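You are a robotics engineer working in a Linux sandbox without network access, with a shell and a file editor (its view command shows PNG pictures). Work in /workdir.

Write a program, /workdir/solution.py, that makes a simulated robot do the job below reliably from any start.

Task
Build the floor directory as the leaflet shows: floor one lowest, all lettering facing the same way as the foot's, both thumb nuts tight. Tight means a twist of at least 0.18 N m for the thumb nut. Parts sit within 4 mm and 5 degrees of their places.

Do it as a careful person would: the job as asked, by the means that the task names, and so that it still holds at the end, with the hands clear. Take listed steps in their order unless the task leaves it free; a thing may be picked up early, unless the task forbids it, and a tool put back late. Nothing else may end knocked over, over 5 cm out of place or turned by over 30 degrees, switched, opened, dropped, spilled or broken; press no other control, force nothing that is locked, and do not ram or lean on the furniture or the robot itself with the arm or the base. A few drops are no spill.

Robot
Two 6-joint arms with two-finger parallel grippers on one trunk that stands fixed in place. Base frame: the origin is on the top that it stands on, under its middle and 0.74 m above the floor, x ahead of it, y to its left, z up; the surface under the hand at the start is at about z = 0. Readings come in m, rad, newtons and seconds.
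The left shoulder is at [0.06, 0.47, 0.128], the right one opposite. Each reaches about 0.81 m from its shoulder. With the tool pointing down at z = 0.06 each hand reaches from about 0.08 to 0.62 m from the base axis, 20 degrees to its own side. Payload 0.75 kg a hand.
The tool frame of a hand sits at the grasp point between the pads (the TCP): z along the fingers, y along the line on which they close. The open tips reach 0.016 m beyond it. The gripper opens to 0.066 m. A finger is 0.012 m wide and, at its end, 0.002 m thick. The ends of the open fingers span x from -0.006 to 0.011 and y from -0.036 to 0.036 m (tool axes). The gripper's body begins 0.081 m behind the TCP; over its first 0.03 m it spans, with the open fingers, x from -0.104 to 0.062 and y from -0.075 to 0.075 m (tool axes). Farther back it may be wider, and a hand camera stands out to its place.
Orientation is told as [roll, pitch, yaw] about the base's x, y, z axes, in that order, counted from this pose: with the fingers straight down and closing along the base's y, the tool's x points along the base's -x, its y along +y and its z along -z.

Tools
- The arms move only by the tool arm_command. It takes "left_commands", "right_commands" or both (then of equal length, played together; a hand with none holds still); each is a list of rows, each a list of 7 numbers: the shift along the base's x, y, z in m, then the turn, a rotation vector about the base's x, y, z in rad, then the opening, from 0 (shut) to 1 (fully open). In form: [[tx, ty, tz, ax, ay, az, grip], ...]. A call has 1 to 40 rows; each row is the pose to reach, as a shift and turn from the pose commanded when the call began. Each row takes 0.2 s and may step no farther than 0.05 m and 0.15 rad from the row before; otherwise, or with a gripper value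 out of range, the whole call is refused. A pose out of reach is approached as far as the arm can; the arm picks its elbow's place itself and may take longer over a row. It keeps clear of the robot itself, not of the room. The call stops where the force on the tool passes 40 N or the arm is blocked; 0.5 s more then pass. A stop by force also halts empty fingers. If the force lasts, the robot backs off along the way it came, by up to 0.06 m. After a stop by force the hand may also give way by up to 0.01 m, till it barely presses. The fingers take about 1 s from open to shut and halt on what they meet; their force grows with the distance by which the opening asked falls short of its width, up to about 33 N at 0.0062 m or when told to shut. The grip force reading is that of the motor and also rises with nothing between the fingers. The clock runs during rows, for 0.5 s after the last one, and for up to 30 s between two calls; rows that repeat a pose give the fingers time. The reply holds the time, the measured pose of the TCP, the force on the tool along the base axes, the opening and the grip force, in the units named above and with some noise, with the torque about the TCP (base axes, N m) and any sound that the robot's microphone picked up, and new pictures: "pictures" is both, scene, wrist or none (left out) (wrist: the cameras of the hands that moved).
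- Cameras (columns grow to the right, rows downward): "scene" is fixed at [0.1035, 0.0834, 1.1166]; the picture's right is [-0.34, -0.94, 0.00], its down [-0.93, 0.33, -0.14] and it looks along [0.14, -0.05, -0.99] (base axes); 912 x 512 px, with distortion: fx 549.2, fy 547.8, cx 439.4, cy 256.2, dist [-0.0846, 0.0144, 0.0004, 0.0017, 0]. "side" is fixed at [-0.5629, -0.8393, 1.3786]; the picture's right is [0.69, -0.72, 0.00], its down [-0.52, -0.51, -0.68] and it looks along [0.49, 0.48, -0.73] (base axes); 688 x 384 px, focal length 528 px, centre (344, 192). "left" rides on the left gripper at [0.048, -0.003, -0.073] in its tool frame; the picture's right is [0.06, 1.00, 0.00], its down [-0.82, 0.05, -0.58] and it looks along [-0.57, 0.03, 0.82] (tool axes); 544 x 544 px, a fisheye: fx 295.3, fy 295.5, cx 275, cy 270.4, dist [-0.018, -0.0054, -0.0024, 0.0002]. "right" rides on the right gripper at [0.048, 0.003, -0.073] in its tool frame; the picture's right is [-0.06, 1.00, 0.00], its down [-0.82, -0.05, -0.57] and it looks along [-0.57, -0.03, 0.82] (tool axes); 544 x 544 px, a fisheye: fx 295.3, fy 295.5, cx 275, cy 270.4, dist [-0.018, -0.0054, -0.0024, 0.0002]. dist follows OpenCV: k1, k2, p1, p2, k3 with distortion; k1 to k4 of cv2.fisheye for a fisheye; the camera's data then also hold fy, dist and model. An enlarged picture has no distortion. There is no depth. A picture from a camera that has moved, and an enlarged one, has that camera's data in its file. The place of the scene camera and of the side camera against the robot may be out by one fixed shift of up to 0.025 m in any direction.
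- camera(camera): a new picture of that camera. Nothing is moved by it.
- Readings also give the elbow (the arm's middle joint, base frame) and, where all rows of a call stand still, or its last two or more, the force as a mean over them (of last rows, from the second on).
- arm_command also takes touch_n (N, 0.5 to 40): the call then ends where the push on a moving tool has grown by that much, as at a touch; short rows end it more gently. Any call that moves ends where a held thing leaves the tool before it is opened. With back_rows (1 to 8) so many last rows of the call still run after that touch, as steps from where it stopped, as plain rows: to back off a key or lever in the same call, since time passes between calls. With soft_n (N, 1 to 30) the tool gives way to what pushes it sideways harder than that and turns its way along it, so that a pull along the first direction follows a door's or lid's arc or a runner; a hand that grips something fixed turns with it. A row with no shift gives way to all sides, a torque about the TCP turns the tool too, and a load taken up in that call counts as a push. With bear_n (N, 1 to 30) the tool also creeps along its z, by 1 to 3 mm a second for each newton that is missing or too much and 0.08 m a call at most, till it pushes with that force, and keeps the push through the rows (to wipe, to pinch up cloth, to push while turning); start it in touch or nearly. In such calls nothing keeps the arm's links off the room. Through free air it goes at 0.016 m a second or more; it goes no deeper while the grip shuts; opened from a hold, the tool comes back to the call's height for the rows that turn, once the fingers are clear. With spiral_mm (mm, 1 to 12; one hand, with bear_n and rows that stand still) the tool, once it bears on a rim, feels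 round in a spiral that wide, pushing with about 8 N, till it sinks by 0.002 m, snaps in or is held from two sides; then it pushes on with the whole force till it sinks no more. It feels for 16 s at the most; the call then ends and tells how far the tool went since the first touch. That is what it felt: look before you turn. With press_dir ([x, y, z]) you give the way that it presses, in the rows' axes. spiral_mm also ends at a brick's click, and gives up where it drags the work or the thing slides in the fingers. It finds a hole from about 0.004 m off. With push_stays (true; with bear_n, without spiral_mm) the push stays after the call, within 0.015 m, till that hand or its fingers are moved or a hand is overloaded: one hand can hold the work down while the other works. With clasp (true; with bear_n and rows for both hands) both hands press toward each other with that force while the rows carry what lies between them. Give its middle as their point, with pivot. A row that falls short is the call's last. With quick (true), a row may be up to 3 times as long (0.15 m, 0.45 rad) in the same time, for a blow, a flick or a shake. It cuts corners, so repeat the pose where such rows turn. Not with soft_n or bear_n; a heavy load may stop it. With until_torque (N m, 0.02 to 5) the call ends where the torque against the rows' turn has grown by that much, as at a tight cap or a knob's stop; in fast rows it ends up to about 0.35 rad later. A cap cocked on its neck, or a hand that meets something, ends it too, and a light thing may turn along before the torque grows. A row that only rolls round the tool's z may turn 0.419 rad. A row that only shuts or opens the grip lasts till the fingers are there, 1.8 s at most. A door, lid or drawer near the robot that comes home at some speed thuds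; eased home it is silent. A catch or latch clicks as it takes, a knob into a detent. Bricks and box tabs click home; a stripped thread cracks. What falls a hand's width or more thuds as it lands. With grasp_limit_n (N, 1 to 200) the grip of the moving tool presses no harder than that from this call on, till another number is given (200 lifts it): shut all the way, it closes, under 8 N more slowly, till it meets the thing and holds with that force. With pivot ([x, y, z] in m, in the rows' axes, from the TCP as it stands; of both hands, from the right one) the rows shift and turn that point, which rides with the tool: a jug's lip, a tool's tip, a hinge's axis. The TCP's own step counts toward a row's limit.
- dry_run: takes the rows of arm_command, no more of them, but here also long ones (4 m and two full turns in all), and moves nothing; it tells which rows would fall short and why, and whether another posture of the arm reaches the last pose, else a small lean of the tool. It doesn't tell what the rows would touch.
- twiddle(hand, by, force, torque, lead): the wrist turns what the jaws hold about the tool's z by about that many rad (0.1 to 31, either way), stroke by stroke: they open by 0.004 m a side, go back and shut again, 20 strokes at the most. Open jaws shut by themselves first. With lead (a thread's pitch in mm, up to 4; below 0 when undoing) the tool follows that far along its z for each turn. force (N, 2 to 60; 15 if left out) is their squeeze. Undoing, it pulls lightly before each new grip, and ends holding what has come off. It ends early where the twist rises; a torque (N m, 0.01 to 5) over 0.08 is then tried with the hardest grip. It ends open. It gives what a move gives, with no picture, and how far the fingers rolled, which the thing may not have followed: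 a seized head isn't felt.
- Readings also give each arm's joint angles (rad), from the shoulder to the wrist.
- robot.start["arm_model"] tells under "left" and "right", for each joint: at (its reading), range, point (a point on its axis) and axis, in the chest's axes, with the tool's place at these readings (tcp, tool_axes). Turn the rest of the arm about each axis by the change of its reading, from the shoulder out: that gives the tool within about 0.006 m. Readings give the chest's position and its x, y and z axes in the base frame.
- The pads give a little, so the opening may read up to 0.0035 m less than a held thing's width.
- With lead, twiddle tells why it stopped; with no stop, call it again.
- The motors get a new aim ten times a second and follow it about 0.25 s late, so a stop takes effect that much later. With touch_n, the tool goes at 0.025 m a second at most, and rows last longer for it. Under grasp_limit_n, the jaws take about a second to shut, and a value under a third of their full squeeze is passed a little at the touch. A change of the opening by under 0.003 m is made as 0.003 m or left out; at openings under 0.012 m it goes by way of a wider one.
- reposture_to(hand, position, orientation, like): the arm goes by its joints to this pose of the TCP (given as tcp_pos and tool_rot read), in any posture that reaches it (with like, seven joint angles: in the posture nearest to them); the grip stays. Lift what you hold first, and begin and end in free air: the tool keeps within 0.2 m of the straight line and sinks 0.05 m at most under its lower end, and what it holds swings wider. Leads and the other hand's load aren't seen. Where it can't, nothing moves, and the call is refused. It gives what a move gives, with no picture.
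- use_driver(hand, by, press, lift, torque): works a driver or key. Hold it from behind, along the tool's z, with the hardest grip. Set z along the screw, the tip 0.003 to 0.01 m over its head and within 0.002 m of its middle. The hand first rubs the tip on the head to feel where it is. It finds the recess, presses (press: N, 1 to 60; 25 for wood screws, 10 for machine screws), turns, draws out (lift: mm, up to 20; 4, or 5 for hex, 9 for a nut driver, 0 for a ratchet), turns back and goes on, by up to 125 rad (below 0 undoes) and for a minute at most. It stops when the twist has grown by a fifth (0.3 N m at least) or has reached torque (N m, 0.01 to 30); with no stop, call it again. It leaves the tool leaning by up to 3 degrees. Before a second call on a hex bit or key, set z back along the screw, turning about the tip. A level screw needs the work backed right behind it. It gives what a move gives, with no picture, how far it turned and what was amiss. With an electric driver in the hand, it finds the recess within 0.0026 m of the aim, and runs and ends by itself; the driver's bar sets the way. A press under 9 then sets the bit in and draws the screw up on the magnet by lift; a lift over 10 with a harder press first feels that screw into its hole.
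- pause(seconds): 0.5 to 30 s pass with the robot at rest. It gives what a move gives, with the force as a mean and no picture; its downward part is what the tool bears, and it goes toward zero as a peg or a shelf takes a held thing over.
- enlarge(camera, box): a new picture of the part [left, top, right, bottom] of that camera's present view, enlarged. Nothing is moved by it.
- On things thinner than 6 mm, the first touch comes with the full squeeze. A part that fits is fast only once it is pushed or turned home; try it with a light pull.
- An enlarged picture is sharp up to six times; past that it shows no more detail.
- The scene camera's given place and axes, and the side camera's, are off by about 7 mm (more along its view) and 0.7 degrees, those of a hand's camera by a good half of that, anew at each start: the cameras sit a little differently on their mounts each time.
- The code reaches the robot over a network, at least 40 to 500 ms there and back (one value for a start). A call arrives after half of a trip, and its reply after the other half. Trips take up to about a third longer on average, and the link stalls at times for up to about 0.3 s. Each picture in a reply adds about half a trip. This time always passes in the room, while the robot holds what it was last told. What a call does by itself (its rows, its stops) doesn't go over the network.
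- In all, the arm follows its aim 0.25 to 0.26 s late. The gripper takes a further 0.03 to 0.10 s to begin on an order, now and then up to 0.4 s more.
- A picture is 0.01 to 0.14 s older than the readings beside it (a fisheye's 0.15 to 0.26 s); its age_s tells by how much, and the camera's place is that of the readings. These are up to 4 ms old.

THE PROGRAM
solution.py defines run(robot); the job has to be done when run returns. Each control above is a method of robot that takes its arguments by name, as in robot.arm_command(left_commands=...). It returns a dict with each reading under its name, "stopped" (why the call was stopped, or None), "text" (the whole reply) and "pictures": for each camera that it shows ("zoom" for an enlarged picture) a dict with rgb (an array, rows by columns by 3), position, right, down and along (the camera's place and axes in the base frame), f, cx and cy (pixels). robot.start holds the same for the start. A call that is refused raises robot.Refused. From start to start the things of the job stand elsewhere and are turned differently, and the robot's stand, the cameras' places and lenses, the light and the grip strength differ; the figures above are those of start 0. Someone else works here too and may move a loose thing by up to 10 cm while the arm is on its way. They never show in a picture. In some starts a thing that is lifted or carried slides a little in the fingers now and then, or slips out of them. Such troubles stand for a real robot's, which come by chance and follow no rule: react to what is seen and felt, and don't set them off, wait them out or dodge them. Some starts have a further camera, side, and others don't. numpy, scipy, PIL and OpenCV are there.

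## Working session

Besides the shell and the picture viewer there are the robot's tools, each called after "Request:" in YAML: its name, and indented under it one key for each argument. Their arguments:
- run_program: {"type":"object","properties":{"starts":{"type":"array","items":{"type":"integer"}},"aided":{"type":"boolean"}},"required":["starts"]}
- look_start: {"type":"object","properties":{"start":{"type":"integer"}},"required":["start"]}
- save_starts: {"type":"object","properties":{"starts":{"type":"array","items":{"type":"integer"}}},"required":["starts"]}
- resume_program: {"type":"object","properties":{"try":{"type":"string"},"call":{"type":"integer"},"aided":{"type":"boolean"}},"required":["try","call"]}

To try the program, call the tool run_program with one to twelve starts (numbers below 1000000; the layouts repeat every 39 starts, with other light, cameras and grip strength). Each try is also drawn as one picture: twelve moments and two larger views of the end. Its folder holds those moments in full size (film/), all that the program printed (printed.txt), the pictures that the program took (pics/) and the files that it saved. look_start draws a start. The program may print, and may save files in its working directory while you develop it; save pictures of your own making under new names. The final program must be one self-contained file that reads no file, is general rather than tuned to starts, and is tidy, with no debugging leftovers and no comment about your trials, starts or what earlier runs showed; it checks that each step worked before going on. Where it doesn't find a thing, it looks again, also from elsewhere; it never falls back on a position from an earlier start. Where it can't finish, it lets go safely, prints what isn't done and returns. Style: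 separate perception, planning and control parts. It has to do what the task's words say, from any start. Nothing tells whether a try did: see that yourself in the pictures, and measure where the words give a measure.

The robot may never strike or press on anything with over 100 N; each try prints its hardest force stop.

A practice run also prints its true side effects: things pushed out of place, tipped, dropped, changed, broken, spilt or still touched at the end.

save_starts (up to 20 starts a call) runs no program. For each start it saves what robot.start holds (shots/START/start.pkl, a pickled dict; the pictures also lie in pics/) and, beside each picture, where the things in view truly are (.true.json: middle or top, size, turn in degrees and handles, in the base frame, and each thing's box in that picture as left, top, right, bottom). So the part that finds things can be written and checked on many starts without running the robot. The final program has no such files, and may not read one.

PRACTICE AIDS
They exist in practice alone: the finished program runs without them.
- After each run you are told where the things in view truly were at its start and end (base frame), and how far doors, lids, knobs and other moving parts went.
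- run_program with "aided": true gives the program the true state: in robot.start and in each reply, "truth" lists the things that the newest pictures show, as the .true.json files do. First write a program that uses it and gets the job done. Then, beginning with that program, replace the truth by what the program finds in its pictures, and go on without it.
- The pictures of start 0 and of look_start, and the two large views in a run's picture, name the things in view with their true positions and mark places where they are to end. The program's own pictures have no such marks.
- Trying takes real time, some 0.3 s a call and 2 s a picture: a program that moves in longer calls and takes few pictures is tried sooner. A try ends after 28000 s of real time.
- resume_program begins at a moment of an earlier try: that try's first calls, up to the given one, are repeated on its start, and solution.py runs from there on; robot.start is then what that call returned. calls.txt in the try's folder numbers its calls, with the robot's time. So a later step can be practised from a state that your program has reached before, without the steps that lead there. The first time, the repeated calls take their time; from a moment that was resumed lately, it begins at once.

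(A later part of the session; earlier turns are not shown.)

```bash
cd /workdir && cat src/c_*.py src/d_*.py src/e_*.py
```

```text
# ======================================================================================================
# Perception: pictures and the fitting of edges
# ======================================================================================================

class View:
    """One picture with its lens. Points are given in the camera's frame: right, down, along."""

    def __init__(self, picture):
        self.rgb = np.asarray(picture["rgb"])
        self.size = np.array(self.rgb.shape[1::-1])
        self.focal = np.array([picture["f"], picture.get("fy", picture["f"])])
        self.centre = np.array([picture["cx"], picture["cy"]])
        self.dist = picture.get("dist")
        self.fisheye = picture.get("model") == "fisheye"
        u, _, v = np.linalg.svd(np.array([picture[k] for k in ("right", "down", "along")]).T)
        self.given = frame(u @ v, picture["position"])
        self.tone = cv2.GaussianBlur(np.sqrt(self.rgb.astype(np.float32) / 255 + 0.01), (0, 0), 0.7)
        self.logs = cv2.GaussianBlur(np.log(self.rgb.astype(np.float32) + 8), (0, 0), 0.7)

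    def project(self, points):
        x, y, z = points[..., 0], points[..., 1], points[..., 2]
        if self.fisheye:
            radius = np.hypot(x, y) + 1e-12
            angle = np.arctan2(radius, z)
            a2, k = angle * angle, self.dist
            scale = angle * (1 + a2 * (k[0] + a2 * (k[1] + a2 * (k[2] + a2 * k[3])))) / radius
            x, y = x * scale, y * scale
        else:
            z = np.maximum(z, 1e-4)
            x, y = x / z, y / z
            if self.dist is not None:
                k1, k2, p1, p2, k3 = self.dist
                r2 = np.minimum(x * x + y * y, 2.0)
                scale = 1 + r2 * (k1 + r2 * (k2 + r2 * k3))
                x, y = (x * scale + 2 * p1 * x * y + p2 * (r2 + 2 * x * x),
                        y * scale + p1 * (r2 + 2 * y * y) + 2 * p2 * x * y)
        return np.stack([x, y], -1) * self.focal + self.centre - 0.5

    def shows(self, points, margin=3):
        pixels = self.project(points)
        inside = ((pixels > margin) & (pixels < self.size - 1 - margin)).all(-1) & (points[..., 2] > 0.005)
        if self.fisheye:
            inside &= np.linalg.norm(pixels - self.centre, axis=-1) < 1.01 * self.focal[0]
        return inside

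    def sample(self, image, pixels):
        pixels = pixels.astype(np.float32)
        grid = pixels.reshape(len(pixels), -1, 2)
        values = cv2.remap(image, grid[..., 0], grid[..., 1], cv2.INTER_LINEAR, borderMode=cv2.BORDER_REPLICATE)
        return values.reshape(pixels.shape[:-1] + image.shape[2:])

    def colours(self, points):
        return self.sample(self.logs, self.project(points))

    def edges_across(self, pixels, normals, reach, count=6):
        """The clearest edges on a search line through each pixel: their offsets and strengths (0 to 1)."""
        steps = np.arange(-reach - 2, reach + 3)
        tangents = normals[:, ::-1] * (1, -1)
        line = pixels[:, None] + steps[None, :, None] * normals[:, None]
        strips = np.array([self.sample(self.tone, line + t * tangents[:, None]) for t in (-3, -1.5, 0, 1.5, 3)])
        profile = strips.mean(0)
        slope = np.linalg.norm(profile[:, 2:] - profile[:, :-2], axis=-1)
        skew = np.linalg.norm(strips[-1] - strips[0], axis=-1)[:, 2:-2] / 3
        before, here, after = slope[:, :-2], slope[:, 1:-1], slope[:, 2:]
        clear = np.maximum(here - 1.5 * skew - 0.006, 0) * ((here > before) & (here >= after))
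        fine = 0.5 * (before - after) / np.minimum(before - 2 * here + after, -1e-9)
        best = np.argsort(-clear, axis=1)[:, :count]
        offsets = np.take_along_axis(steps[2:-2] + np.clip(fine, -0.5, 0.5), best, 1)
        strength = np.take_along_axis(clear, best, 1)
        top = strength[:, :1] + 1e-9
        return offsets, strength / (strength + 0.012) * (0.6 + 0.4 * strength / top)


class Shape:
    """A rigid thing in its own frame: edges to look for, convex solids that hide what is behind them,
    and blocks (pose and half sizes) that the arms keep clear of."""

    def __init__(self):
        self.lines, self.rods, self.solids, self.blocks = [], [], [], []

    def line(self, *corners, step=0.000499):
        for a, b in zip(corners, corners[1:]):
            a, b = np.array(a, float), np.array(b, float)
            count = max(2, int(norm(b - a) / step))
            along = (np.arange(count)[:, None] + 0.5) / count
            self.lines.append((a + along * (b - a), np.tile(unit(b - a), (count, 1))))
        return self

    def outline(self, corners, z):
        return self.line(*[(x, y, z) for x, y in list(corners) + [corners[0]]])

    def rectangle(self, x0, x1, y0, y1, z):
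        return self.outline([(x0, y0), (x1, y0), (x1, y1), (x0, y1)], z)

    def ring(self, x, y, z, radius):
        angle = np.linspace(0, 2 * np.pi, 120, endpoint=False)
        cos, sin = np.cos(angle), np.sin(angle)
        self.lines.append((np.c_[x + radius * cos, y + radius * sin, z + 0 * cos], np.c_[-sin, cos, 0 * cos]))
        return self

    def solid(self, x0, x1, y0, y1, z0, z1):
        self.solids.append((np.vstack([np.eye(3), -np.eye(3)]), np.array([x1, y1, z1, -x0, -y0, -z0])))
        return self

    def block(self, x0, x1, y0, y1, z0, z1, pose=np.eye(4)):
        low, high = np.array([x0, y0, z0]), np.array([x1, y1, z1])
        self.blocks.append((pose @ shift(*(low + high) / 2), (high - low) / 2))
        return self

    def box(self, x0, x1, y0, y1, z0, z1, bottom=True):
        self.rectangle(x0, x1, y0, y1, z1)
        if bottom:
            self.rectangle(x0, x1, y0, y1, z0)
        for x, y in itertools.product((x0, x1), (y0, y1)):
            self.line((x, y, z0), (x, y, z1))
        return self.solid(x0, x1, y0, y1, z0, z1)

    def rod(self, radius, z0, z1):
        """An upright cylinder round the z axis; the lines of its outline depend on the viewpoint."""
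        self.rods.append((np.eye(4), radius, z0, z1))
        angle = np.arange(16) * np.pi / 8
        sides = np.vstack([np.c_[np.cos(angle), np.sin(angle), 0 * angle], EZ, -EZ])
        self.solids.append((sides, np.r_[np.full(16, 0.98 * radius), z1, -z0]))
        return self

    def add(self, other, pose):
        rotation, origin = pose[:3, :3], pose[:3, 3]
        self.lines += [(apply(pose, points), directions @ rotation.T) for points, directions in other.lines]
        self.rods += [(pose @ rod[0], *rod[1:]) for rod in other.rods]
        self.solids += [(normals @ rotation.T, limits + normals @ rotation.T @ origin) for normals, limits in other.solids]
        return self

    def edges_from(self, eye):
        """Points on the edges, their directions and the number of their line, for an eye in this frame."""
        lines = list(self.lines)
        for pose, radius, z0, z1 in self.rods:
            x, y, _ = apply(inverse(pose), eye)
            if np.hypot(x, y) > 1.2 * radius:
                for angle in np.arctan2(y, x) + np.array([-1, 1]) * np.arccos(radius / np.hypot(x, y)):
                    ends = [(radius * np.cos(angle), radius * np.sin(angle), z) for z in (z0, z1)]
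                    lines += Shape().line(*apply(pose, ends)).lines
        numbers = np.concatenate([np.full(len(points), k) for k, (points, _) in enumerate(lines)])
        return np.vstack([p for p, _ in lines]), np.vstack([d for _, d in lines]), numbers

    def hides(self, eye, points, grow=-0.00005):
        """Which of the points lie behind or inside this shape, seen from the eye (all in this frame)."""
        hidden = np.zeros(len(points), bool)
        rays = points - eye
        for normals, limits in self.solids:
            room = limits + grow - normals @ eye
            rate = rays @ normals.T
            at = room / np.where(np.abs(rate) < 1e-12, 1e-12, rate)
            enter = np.where(rate < -1e-12, at, 0).max(1)
            leave = np.where(rate >= -1e-12, at, 1).min(1)
            hidden |= np.maximum(enter, 0) < np.minimum(leave, 1)
        return hidden


class Fit:
    """Lays a shape's edges on a picture's edges. The shape is expected at the pose guess (camera frame),
    give or take a small move with the covariance doubt; hidden(points) tells what lies behind other things.
    Results: pose, x and cov (the move, in units of the doubt), count (edge points in view), match (the
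    share of them that was found) and score."""

    NOISE, BEVEL = 2.0, 0.0002

    def __init__(self, view, shape, guess, doubt, hidden=None, starts=30, spacing=5):
        self.view, self.shape, self.guess, self.hidden, self.spacing = view, shape, guess, hidden, spacing
        self.root, self.x, self.cov = np.linalg.cholesky(doubt), np.zeros(6), np.eye(6)
        for reach, tries in ((None, starts), (9, min(starts, 8)), (4, 1)):
            if not self._measure(reach):
                self.count, self.match, self.score = 0, 0.0, 0.0
                break
            self._settle(tries)
        self.pose = self.place(self.x)

    def place(self, x):
        return self.guess @ small_move(self.root @ x)

    @staticmethod
    def outline(view, shape, pose, hidden, spacing):
        """Evenly spaced points on the edges that should be seen, with their pixels, normals and line numbers."""
        eye = inverse(pose)[:3, 3]
        points, directions, numbers = shape.edges_from(eye)
        seen = apply(pose, points)
        keep = view.shows(seen)
        points, directions, numbers, seen = points[keep], directions[keep], numbers[keep], seen[keep]
        pixels = view.project(seen)
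        if len(points):
            step = np.r_[0, np.linalg.norm(np.diff(pixels, axis=0), axis=1) * (np.diff(numbers) == 0)]
            keep = np.diff(np.floor(np.cumsum(step) / spacing), prepend=0) > 0
            keep[keep] = ~shape.hides(eye, points[keep])
            if hidden and keep.any():
                keep[keep] = ~hidden(seen[keep])
            points, directions, pixels, numbers = points[keep], directions[keep], pixels[keep], numbers[keep]
        along = view.project(apply(pose, points + 1e-4 * directions)) - pixels
        along /= np.linalg.norm(along, axis=1, keepdims=True) + 1e-12
        return points, pixels, along[:, ::-1] * (1, -1), numbers

    def _measure(self, reach):
        """Linearise the edges' motion about x and collect the picture's edges near them."""
        pose = self.place(self.x)
        points, pixels, normals, self.numbers = self.outline(self.view, self.shape, pose, self.hidden, self.spacing)
        self.count = len(points)
        if self.count < 6:
            return False
        moved = np.array([self.view.project(apply(self.place(self.x + 0.01 * e), points)) for e in np.eye(6)])
        self.slope = ((moved - pixels) * normals).sum(-1).T / 0.01
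        self.reach = reach or int(np.clip(3 * np.percentile(np.linalg.norm(self.slope, axis=1), 80), 6, 80))
        self.offset, self.strength = self.view.edges_across(pixels, normals, self.reach)
        self.bevel = np.hypot(0.25, self.BEVEL * self.view.focal[0] / np.linalg.norm(apply(pose, points), axis=1).mean())
        return True

    def _support(self, moves, blur):
        """For trial moves of x: each point's best edge, as its support (0 to 1) and its offset."""
        gap = self.offset[None] - (moves @ self.slope.T)[..., None]
        support = self.strength[None] * np.exp(-0.5 * np.minimum((gap / blur) ** 2, 60))
        best = support.argmax(-1)
        return support.max(-1), self.offset[np.arange(self.count)[None], best]

    def _settle(self, tries):
        """Climb from several starts, with ever less blur, and keep the best summit."""
        moves = np.zeros((1, 6))
        if tries > 1:
            typical = np.sqrt((self.slope ** 2).sum(1).mean())
            pool = np.random.default_rng(0).normal(size=(16 * tries, 6)) * min(1.2, self.reach / (2.5 * typical))
            every = slice(None, None, 1 + self.count // 200)
            gap = self.offset[None, every] - (pool @ self.slope[every].T)[..., None]
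            rough = (self.strength[None, every] / (1 + (gap / (self.reach / 8)) ** 2)).max(-1).sum(1)
            moves = np.vstack([moves, pool[np.argsort(-rough)[:tries]]])
        for stage, blur in enumerate(np.geomspace(max(self.reach / 5, 1.5), 1.0, 12 if tries > 1 else 6)):
            support, target = self._support(moves, blur)
            if stage in (4, 8) and len(moves) > 4:
                keep = np.argsort(-support.sum(1))[:max(4, len(moves) // 3)]
                moves, support, target = moves[keep], support[keep], target[keep]
            trust = support / max(self.NOISE, blur) ** 2
            normal = (self.slope.T[None] * trust[:, None]) @ self.slope + np.eye(6)
            moves = np.linalg.solve(normal, ((trust * target) @ self.slope - self.x)[..., None])[..., 0]
        support, target = self._support(moves, 1.2)
        scores = support.sum(1) - ((self.x + moves) ** 2).sum(1)
        best = int(scores.argmax())
        self.score, self.match = float(scores[best]), float((support[best] > 0.2).mean())
        self.x = self.x + (moves[best] if tries > 1 else self._weigh(support[best] / self.NOISE ** 2, target[best]))

    def _weigh(self, trust, target):
        """The last move. An edge is rounded, so a whole line may show a little to one side, however long it is."""
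        lines = (self.numbers == np.unique(self.numbers)[:, None]) * trust
        shared = (lines @ self.slope).T / (lines.sum(1) + self.bevel ** -2)
        self.cov = np.linalg.inv((self.slope.T * trust) @ self.slope - shared @ lines @ self.slope + np.eye(6))
        return self.cov @ ((trust * target) @ self.slope - shared @ lines @ target - self.x)


# ======================================================================================================
# Perception: the shapes of the parts and of the hand
# ======================================================================================================
# Each part's frame lies under its middle, x along its length, z up; lettering faces its -y.
# A post's x points out of its groove.

SOCKET_X, SOCKET_HALF, SOCKET_FLOOR, FOOT_TOP = 0.108, 0.0104, 0.008, 0.036
POST_LENGTH, STUD_TIP, POST_HALF, GROOVE_HALF = 0.211, 0.2334, 0.010, 0.0037
HOLDER_X, HOLDER_FLOOR, HOLDER_TOP = 0.035, 0.006, 0.030
SLAT_HALF, SLAT_HEIGHT, THICKNESS = 0.104, 0.026, 0.006
PLATE_HALF, PLATE_HEIGHT = 0.075, 0.045
RAIL_THICKNESS, RAIL_HEIGHT = 0.010, 0.020
NUT_RADIUS, NUT_HEIGHT, THREAD_LENGTH, THREAD_PITCH = 0.0133, 0.018, 0.006, 0.001
RACK_FLOOR, RACK_SLOTS = 0.006, np.arange(8) * 0.03 - 0.105
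CARD_HALF, CARD_DEPTH, CARD_RIDGE = 0.21, 0.0965, np.array([0, 0.0375, 0.265])
POST_TOP = SOCKET_FLOOR + POST_LENGTH
FLOOR_COLOURS = ("red", "orange", "yellow", "green", "blue", "purple", "grey")


def foot_shape():
    shape = Shape().box(-0.14, 0.14, -0.0547, 0.0547, 0, SOCKET_FLOOR)
    shape.box(-0.13, 0.13, -0.02, 0.02, SOCKET_FLOOR, FOOT_TOP)
    for x in (-SOCKET_X, SOCKET_X):
        shape.rectangle(x - SOCKET_HALF, x + SOCKET_HALF, -SOCKET_HALF, SOCKET_HALF, FOOT_TOP)
    return shape.block(-0.14, 0.14, -0.055, 0.055, 0, SOCKET_FLOOR).block(-0.13, 0.13, -0.02, 0.02, 0, FOOT_TOP)


def post_shape():
    h, groove, back = POST_HALF, GROOVE_HALF, POST_HALF - 0.007
    corners = [(-h, -h), (h, -h), (h, -groove), (back, -groove), (back, groove), (h, groove), (h, h), (-h, h)]
    shape = Shape().outline(corners, POST_LENGTH).outline(corners, 0)
    for x, y in corners:
        shape.line((x, y, 0), (x, y, POST_LENGTH))
    shape.solid(-h, back, -h, h, 0, POST_LENGTH)
    shape.solid(-h, h, groove, h, 0, POST_LENGTH).solid(-h, h, -h, -groove, 0, POST_LENGTH)
    shape.block(-h, h, -h, h, 0, POST_LENGTH).block(-0.003, 0.003, -0.003, 0.003, POST_LENGTH, STUD_TIP)
    return shape.rod(0.003, POST_LENGTH, STUD_TIP - 0.001).ring(0, 0, STUD_TIP, 0.002)


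def board_shape(half, height):
    shape = Shape().box(-half + 0.0002, half - 0.0002, -0.00285, 0.00285, 0.0001, height - 0.0001)
    return shape.block(-half, half, -THICKNESS / 2, THICKNESS / 2, 0, height)


def rail_shape():
    shape = Shape().box(-0.126, 0.126, -0.0129, 0.0129, 0, RAIL_THICKNESS)
    shape.box(-0.0798, 0.0798, -0.0076, 0.0076, RAIL_THICKNESS, RAIL_HEIGHT)
    shape.rectangle(-0.0762, 0.0762, -0.004, 0.004, RAIL_HEIGHT).block(-0.126, 0.126, -0.013, 0.013, 0, RAIL_HEIGHT)
    return shape.ring(-SOCKET_X, 0, RAIL_THICKNESS, 0.004).ring(SOCKET_X, 0, RAIL_THICKNESS, 0.004)


def nut_shape():
    shape = Shape().rod(NUT_RADIUS, 0.006, NUT_HEIGHT).rod(0.0073, 0, 0.006)
    shape.ring(0, 0, NUT_HEIGHT, NUT_RADIUS).ring(0, 0, 0.006, NUT_RADIUS)
    shape.block(-0.0125, 0.0125, -0.0125, 0.0125, 0, NUT_HEIGHT)
    return shape.ring(0, 0, 0, 0.0073).ring(0, 0, NUT_HEIGHT, 0.0031)


def rack_shape():
    shape = Shape().box(-0.085, 0.085, -0.125, 0.125, 0, RACK_FLOOR)
    walls = np.r_[-0.125, np.c_[RACK_SLOTS - 0.004, RACK_SLOTS + 0.004].ravel(), 0.125].reshape(-1, 2)
    for x, (y0, y1) in itertools.product((-0.062, 0.062), walls):
        shape.box(x - 0.007, x + 0.007, y0, y1, RACK_FLOOR, 0.014, bottom=False)
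    return shape.block(-0.085, 0.085, -0.125, 0.125, 0, 0.014)


def full_rack_shape():
    """The rack before it is known which board stands where."""
    shape = Shape().box(-0.085, 0.085, -0.125, 0.125, 0, RACK_FLOOR).block(-0.104, 0.104, -0.125, 0.125, 0, 0.051)
    for y in RACK_SLOTS[1:-1]:
        shape.add(board_shape(SLAT_HALF, SLAT_HEIGHT), shift(0, y, RACK_FLOOR))
    return shape


def holder_shape(full=False):
    """The posts' holder; if full, with posts of which it is not yet known how they lean."""
    shape = Shape().box(-0.07, 0.07, -0.035, 0.035, 0, HOLDER_TOP).block(-0.07, 0.07, -0.035, 0.035, 0, HOLDER_TOP)
    for x in (-HOLDER_X, HOLDER_X) if full else ():
        sides = x - POST_HALF, x + POST_HALF, -POST_HALF, POST_HALF
        shape.rectangle(*sides, HOLDER_TOP).solid(*sides, HOLDER_TOP, HOLDER_FLOOR + POST_LENGTH)
        shape.block(x - 0.025, x + 0.025, -0.025, 0.025, HOLDER_TOP, HOLDER_FLOOR + STUD_TIP)
        for corner in itertools.product(sides[:2], sides[2:]):
            shape.line((*corner, HOLDER_TOP), (*corner, HOLDER_TOP + 0.04))
    return shape


def leaflet_shape():
    """A tent card; its blocks allow for its place being known only roughly."""
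    half, front, ridge, back = CARD_HALF, np.array([0, -CARD_DEPTH, 0]), CARD_RIDGE, np.array([0, CARD_DEPTH, 0])
    shape = Shape().line(front - half * EX, front + half * EX, ridge + half * EX, ridge - half * EX, front - half * EX)
    shape.solids.append(hull([point + side * half * EX for point in (front, ridge, back) for side in (-1, 1)]))
    for foot in (front, back):
        slope = frame(rot_x(np.arctan2(foot[1] - ridge[1], ridge[2])), foot)
        shape.block(-half - 0.008, half + 0.008, -0.006, 0.006, 0, norm(ridge - foot) + 0.005, slope)
    return shape


def hull(points):
    planes = np.unique(ConvexHull(points).equations.round(7), axis=0)
    return planes[:, :3], -planes[:, 3]


FOOT, POST, RAIL, NUT = foot_shape(), post_shape(), rail_shape(), nut_shape()
SLAT, PLATE = board_shape(SLAT_HALF, SLAT_HEIGHT), board_shape(PLATE_HALF, PLATE_HEIGHT)
BOARDS = (SLAT, PLATE)
RACK, FULL_RACK, HOLDER, FULL_HOLDER = rack_shape(), full_rack_shape(), holder_shape(), holder_shape(full=True)
LEAFLET = leaflet_shape()

OPENING = 0.066
TIP = np.array([0.0038, 0.0, 0.0158])


@functools.lru_cache(maxsize=64)
def finger_shape(gap):
    """Both fingers in the tool's frame, at this opening."""
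    shape = Shape()
    for side in (-1, 1):
        def at(x, z, out=0.0):
            return x * MM, side * (gap / 2 + (out - 0.44 + 0.1015 * (16.65 - z)) * MM), z * MM

        shape.line(at(18.4, -34.4), at(8.8, 15.8), at(-1.1, 15.8), at(-23.7, -46.4))
        shape.line(at(10.0, -39.4), at(2.5, -1.7), at(-15.9, -52.4))
        shape.line(at(8.8, 15.8, 1.2), at(17.2, -27.4, 16.7))
        shape.solids.append(hull([at(8.8, 15.8), at(-1.1, 15.8), at(8.8, 15.8, 1.4), at(-1.1, 15.8, 1.4),
                                  at(19, -37), at(-26, -52), at(19, -37, 20), at(-26, -52, 20)]))
        shape.solids.append(hull([at(x, z, out) for out in (0, 21) for x, z in
                                  ((19, -37), (25, -45), (26, -55), (18, -60), (18, -80), (-18, -80), (-26, -54))]))
    return shape.solid(-0.02, 0.02, -0.075, 0.075, -0.11, -0.0765)


# Balls (x, y, z, radius) that enclose the hand, in the tool's frame; a finger's y counts from its inner face.
FINGER_BALLS = MM * np.array([(4, 1, 11, 5.5), (3.5, 3, 2, 8), (2, 7, -12, 12), (0, 11, -30, 17), (-2, 15, -52, 23)])
HAND_BALLS = MM * np.array(
    [(0, y, -94, 23) for y in (-55, -28, 0, 28, 55)] + [(0, 0, -125, 34), (0, 0, -160, 34), (0, 0, -200, 42)]
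    + [(-50, 0, -115, 26), (-88, -8, -113, 28), (-88, 8, -113, 28), (48, 0, -80, 17), (40, 0, -100, 22)])
FINGERS = 2 * len(FINGER_BALLS)


def hand_balls(gap):
    finger = FINGER_BALLS + (0, gap / 2, 0, 0)
    return np.vstack([finger, finger * (1, -1, 1, 1), HAND_BALLS])


def moved_balls(pose, balls):
    return np.c_[apply(pose, balls[:, :3]), balls[:, 3]]


def link_balls(points):
    """Balls round the forearm (six) and the upper arm (five), from the points on the joints' axes."""
    shoulder, elbow, wrist = points[1:4]
    fore, upper = np.linspace(0.87, 0.12, 6)[:, None], np.linspace(1, 0, 5)[:, None]
    return np.c_[np.vstack([elbow + fore * (wrist - elbow), shoulder + upper * (elbow - shoulder)]),
                 MM * np.array([36, 30, 34, 36, 44, 52, 58, 56, 48, 48, 66])]


def balls_hide(balls, eye, points):
    rays, towards = points - eye, balls[:, :3] - eye
    share = np.clip(towards @ rays.T / (rays ** 2).sum(1), 0, 1)
    return (np.linalg.norm(towards[:, None] - share[..., None] * rays, axis=-1) < balls[:, 3:]).any(0)


# ======================================================================================================
# Perception: searching the table
# ======================================================================================================

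def dark(colours):
    return colours.mean(-1) < -0.5


def wooden(colours):
    return colours[..., 0] - colours[..., 2] > 0.25


def plain(colours):
    return (np.abs(colours[..., 0] - colours[..., 2]) < 0.11) & (np.abs(colours.mean(-1) + 0.1) < 0.4)


class TopView:
    """A picture redrawn as seen from straight above, in which shapes that rest on the table are sought.
    Colours are logarithms, counted from the table's."""

    CELL, CORNER, SIZE = 0.0025, np.array([-0.08, -0.66]), (340, 528)

    def __init__(self, view, camera, hidden):
        self.view, self.back, self.levels = view, inverse(camera), {}
        self.grid = self.CORNER + self.CELL * np.stack(np.indices(self.SIZE), -1)
        seen = self.seen(0.0)[2::4, 2::4]
        shown = view.shows(seen) & (np.abs(self.grid[2::4, 2::4, 0] - 0.33) < 0.4)
        shown[shown] = ~hidden(seen[shown])
        self.shown = np.kron(shown, np.ones((4, 4), bool))
        self.table = table_colour(view, camera, hidden)
        self.bare = self.tinted(plain, 0.0)

    def tinted(self, tint, height):
        """1 where the colour is of this tint, -1 where it is not, 0 where nothing is seen."""
        return np.where(tint(self.view.colours(self.seen(height)) - self.table), 1, -1).astype(np.float32) * self.shown

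    def seen(self, height):
        return apply(self.back, np.dstack([self.grid, np.full(self.SIZE, height)]))

    def edges(self, height):
        """Edge strength (0 to 1) times cosine and sine of twice, and of four times, the edge's direction."""
        level = round(height / 0.004)
        if level not in self.levels:
            image = self.view.colours(self.seen(level * 0.004))
            across_y, across_x = cv2.Sobel(image, -1, 1, 0) / 8, cv2.Sobel(image, -1, 0, 1) / 8
            parts = [(across_y ** 2 - across_x ** 2).sum(-1), -2 * (across_x * across_y).sum(-1)]
            twice = (cv2.GaussianBlur(parts[0], (0, 0), 0.9) + 1j * cv2.GaussianBlur(parts[1], (0, 0), 0.9)) * self.shown
            size = np.abs(twice) + 1e-12
            strength = np.sqrt(size) / (np.sqrt(size) + 0.03)
            maps = [strength * (twice / size) ** n / n for n in (1, 2)]
            self.levels[level] = np.array([part for m in maps for part in (m.real, m.imag)], np.float32)
        return self.levels[level]

    def candidates(self, shape, rest, tint, allowed, count):
        """The likeliest poses, within the mask allowed, of a shape that rests on the table as rest says.
        Its edges show, it has the tint, and the table round it is bare."""
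        eye = apply(inverse(rest), (0, 0, 5.0))
        points, directions, _ = shape.edges_from(eye)
        keep = ~shape.hides(eye, points)
        points, directions = apply(rest, points[keep]), directions[keep] @ rest[:3, :3].T
        level = np.flatnonzero((np.abs(directions[:, 2]) < 0.1) & (points[:, 2] < 0.06))
        half = np.abs(points[level, :2]).max(0)
        chosen = level[np.linspace(0, len(level) - 1, 48).astype(int)]
        points, headings = points[chosen], np.arctan2(directions[chosen, 1], directions[chosen, 0])
        rim = np.array([(u, v) for u in np.linspace(-1, 1, 5) for v in np.linspace(-1, 1, 5) if max(abs(u), abs(v)) == 1])
        regions = [(self.bare, rim * (half + 0.012))]
        if tint:
            regions.append((self.tinted(tint, points[:, 2].mean()), rim * half * np.resize((0.7, 0.5), (16, 1))))
        best, best_yaw = np.zeros(self.SIZE, np.float32), np.zeros(self.SIZE)
        for yaw in np.arange(0, (np.pi if norm(half) > 0.03 else 0.01), 0.007 / norm(half)):
            total, spin = np.zeros(self.SIZE, np.float32), rot_z(yaw)[:2, :2].T
            for point, angle in zip(points, headings + yaw):
                weights = np.float32([np.cos(2 * angle), np.sin(2 * angle), np.cos(4 * angle), np.sin(4 * angle)])
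                total += self.fetched(np.tensordot(weights, self.edges(point[2]), 1), point[:2] @ spin)
            for image, spots in regions:
                share = sum(self.fetched(image, spot) for spot in spots @ spin)
                total += np.where(share > 2, share, -100)
            better = total > best
            best[better], best_yaw[better] = total[better], yaw
        best[~allowed] = 0
        poses, floor = [], 0.6 * best.max()
        while len(poses) < count and best.max() > floor:
            cell = np.unravel_index(best.argmax(), self.SIZE)
            poses.append(flat_pose(*self.grid[cell], best_yaw[cell]) @ rest)
            best[np.linalg.norm(self.grid - self.grid[cell], axis=-1) < 0.012] = 0
        return poses

    def fetched(self, image, offset):
        return np.roll(image, -np.round(offset / self.CELL).astype(int), (0, 1))


def table_colour(view, camera, hidden):
    spots = np.array([(x, y, 0) for x in np.arange(0.05, 0.6, 0.02) for y in np.arange(-0.5, 0.5, 0.02)])
    seen = apply(inverse(camera), spots)
    seen = seen[view.shows(seen) & ~hidden(seen)]
    if not len(seen):
        return np.median(view.logs, (0, 1))
    colours = view.colours(seen)
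    bluer = colours[:, 2] - colours[:, 0]
    return np.median(colours[bluer >= np.percentile(bluer, 45)], 0)


class CardSearch:
    """Gathers evidence for the leaflet's pose: along its outline, paper is lighter and warmer than the rest."""

    def __init__(self):
        ranges = np.arange(0.4, 0.8, 0.01), np.arange(-0.3, 0.3, 0.01), np.arange(-120, -59, 3) * DEG
        self.places = np.array(np.meshgrid(*ranges), np.float32).reshape(3, -1).T
        self.votes = np.zeros(len(self.places))

    def add(self, view, camera):
        points, directions, _ = LEAFLET.edges_from(np.zeros(3))
        inward = np.cross(np.cross(EX, unit(CARD_RIDGE + CARD_DEPTH * EY)), directions[20::64])
        paper = cv2.morphologyEx(view.logs @ np.float32([1.3, 0.4, -0.7]), cv2.MORPH_CLOSE, np.ones((25, 25)))
        paper[view.logs.mean(-1) < np.percentile(view.logs.mean(-1), 80) - 0.8] = np.nan
        x, y, yaw = self.places.T
        for point, way in zip(points[20::64], inward):
            tones = []
            for u, v, z in (point + 0.008 * way, point - 0.008 * way):
                spots = np.c_[x + u * np.cos(yaw) - v * np.sin(yaw), y + u * np.sin(yaw) + v * np.cos(yaw), z + 0 * x]
                seen = apply(inverse(camera), spots).reshape(-1, 21, 3)
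                tones.append(np.where(view.shows(seen), view.sample(paper, view.project(seen)), np.nan).ravel())
            self.votes += np.nan_to_num(np.clip((tones[0] - tones[1]) / 0.12, -1, 1) - 0.3)

    def best(self):
        good = self.votes >= self.votes.max() - 1.5
        return flat_pose(*self.places[good].mean(0)) if self.votes.max() > 5 else None
```

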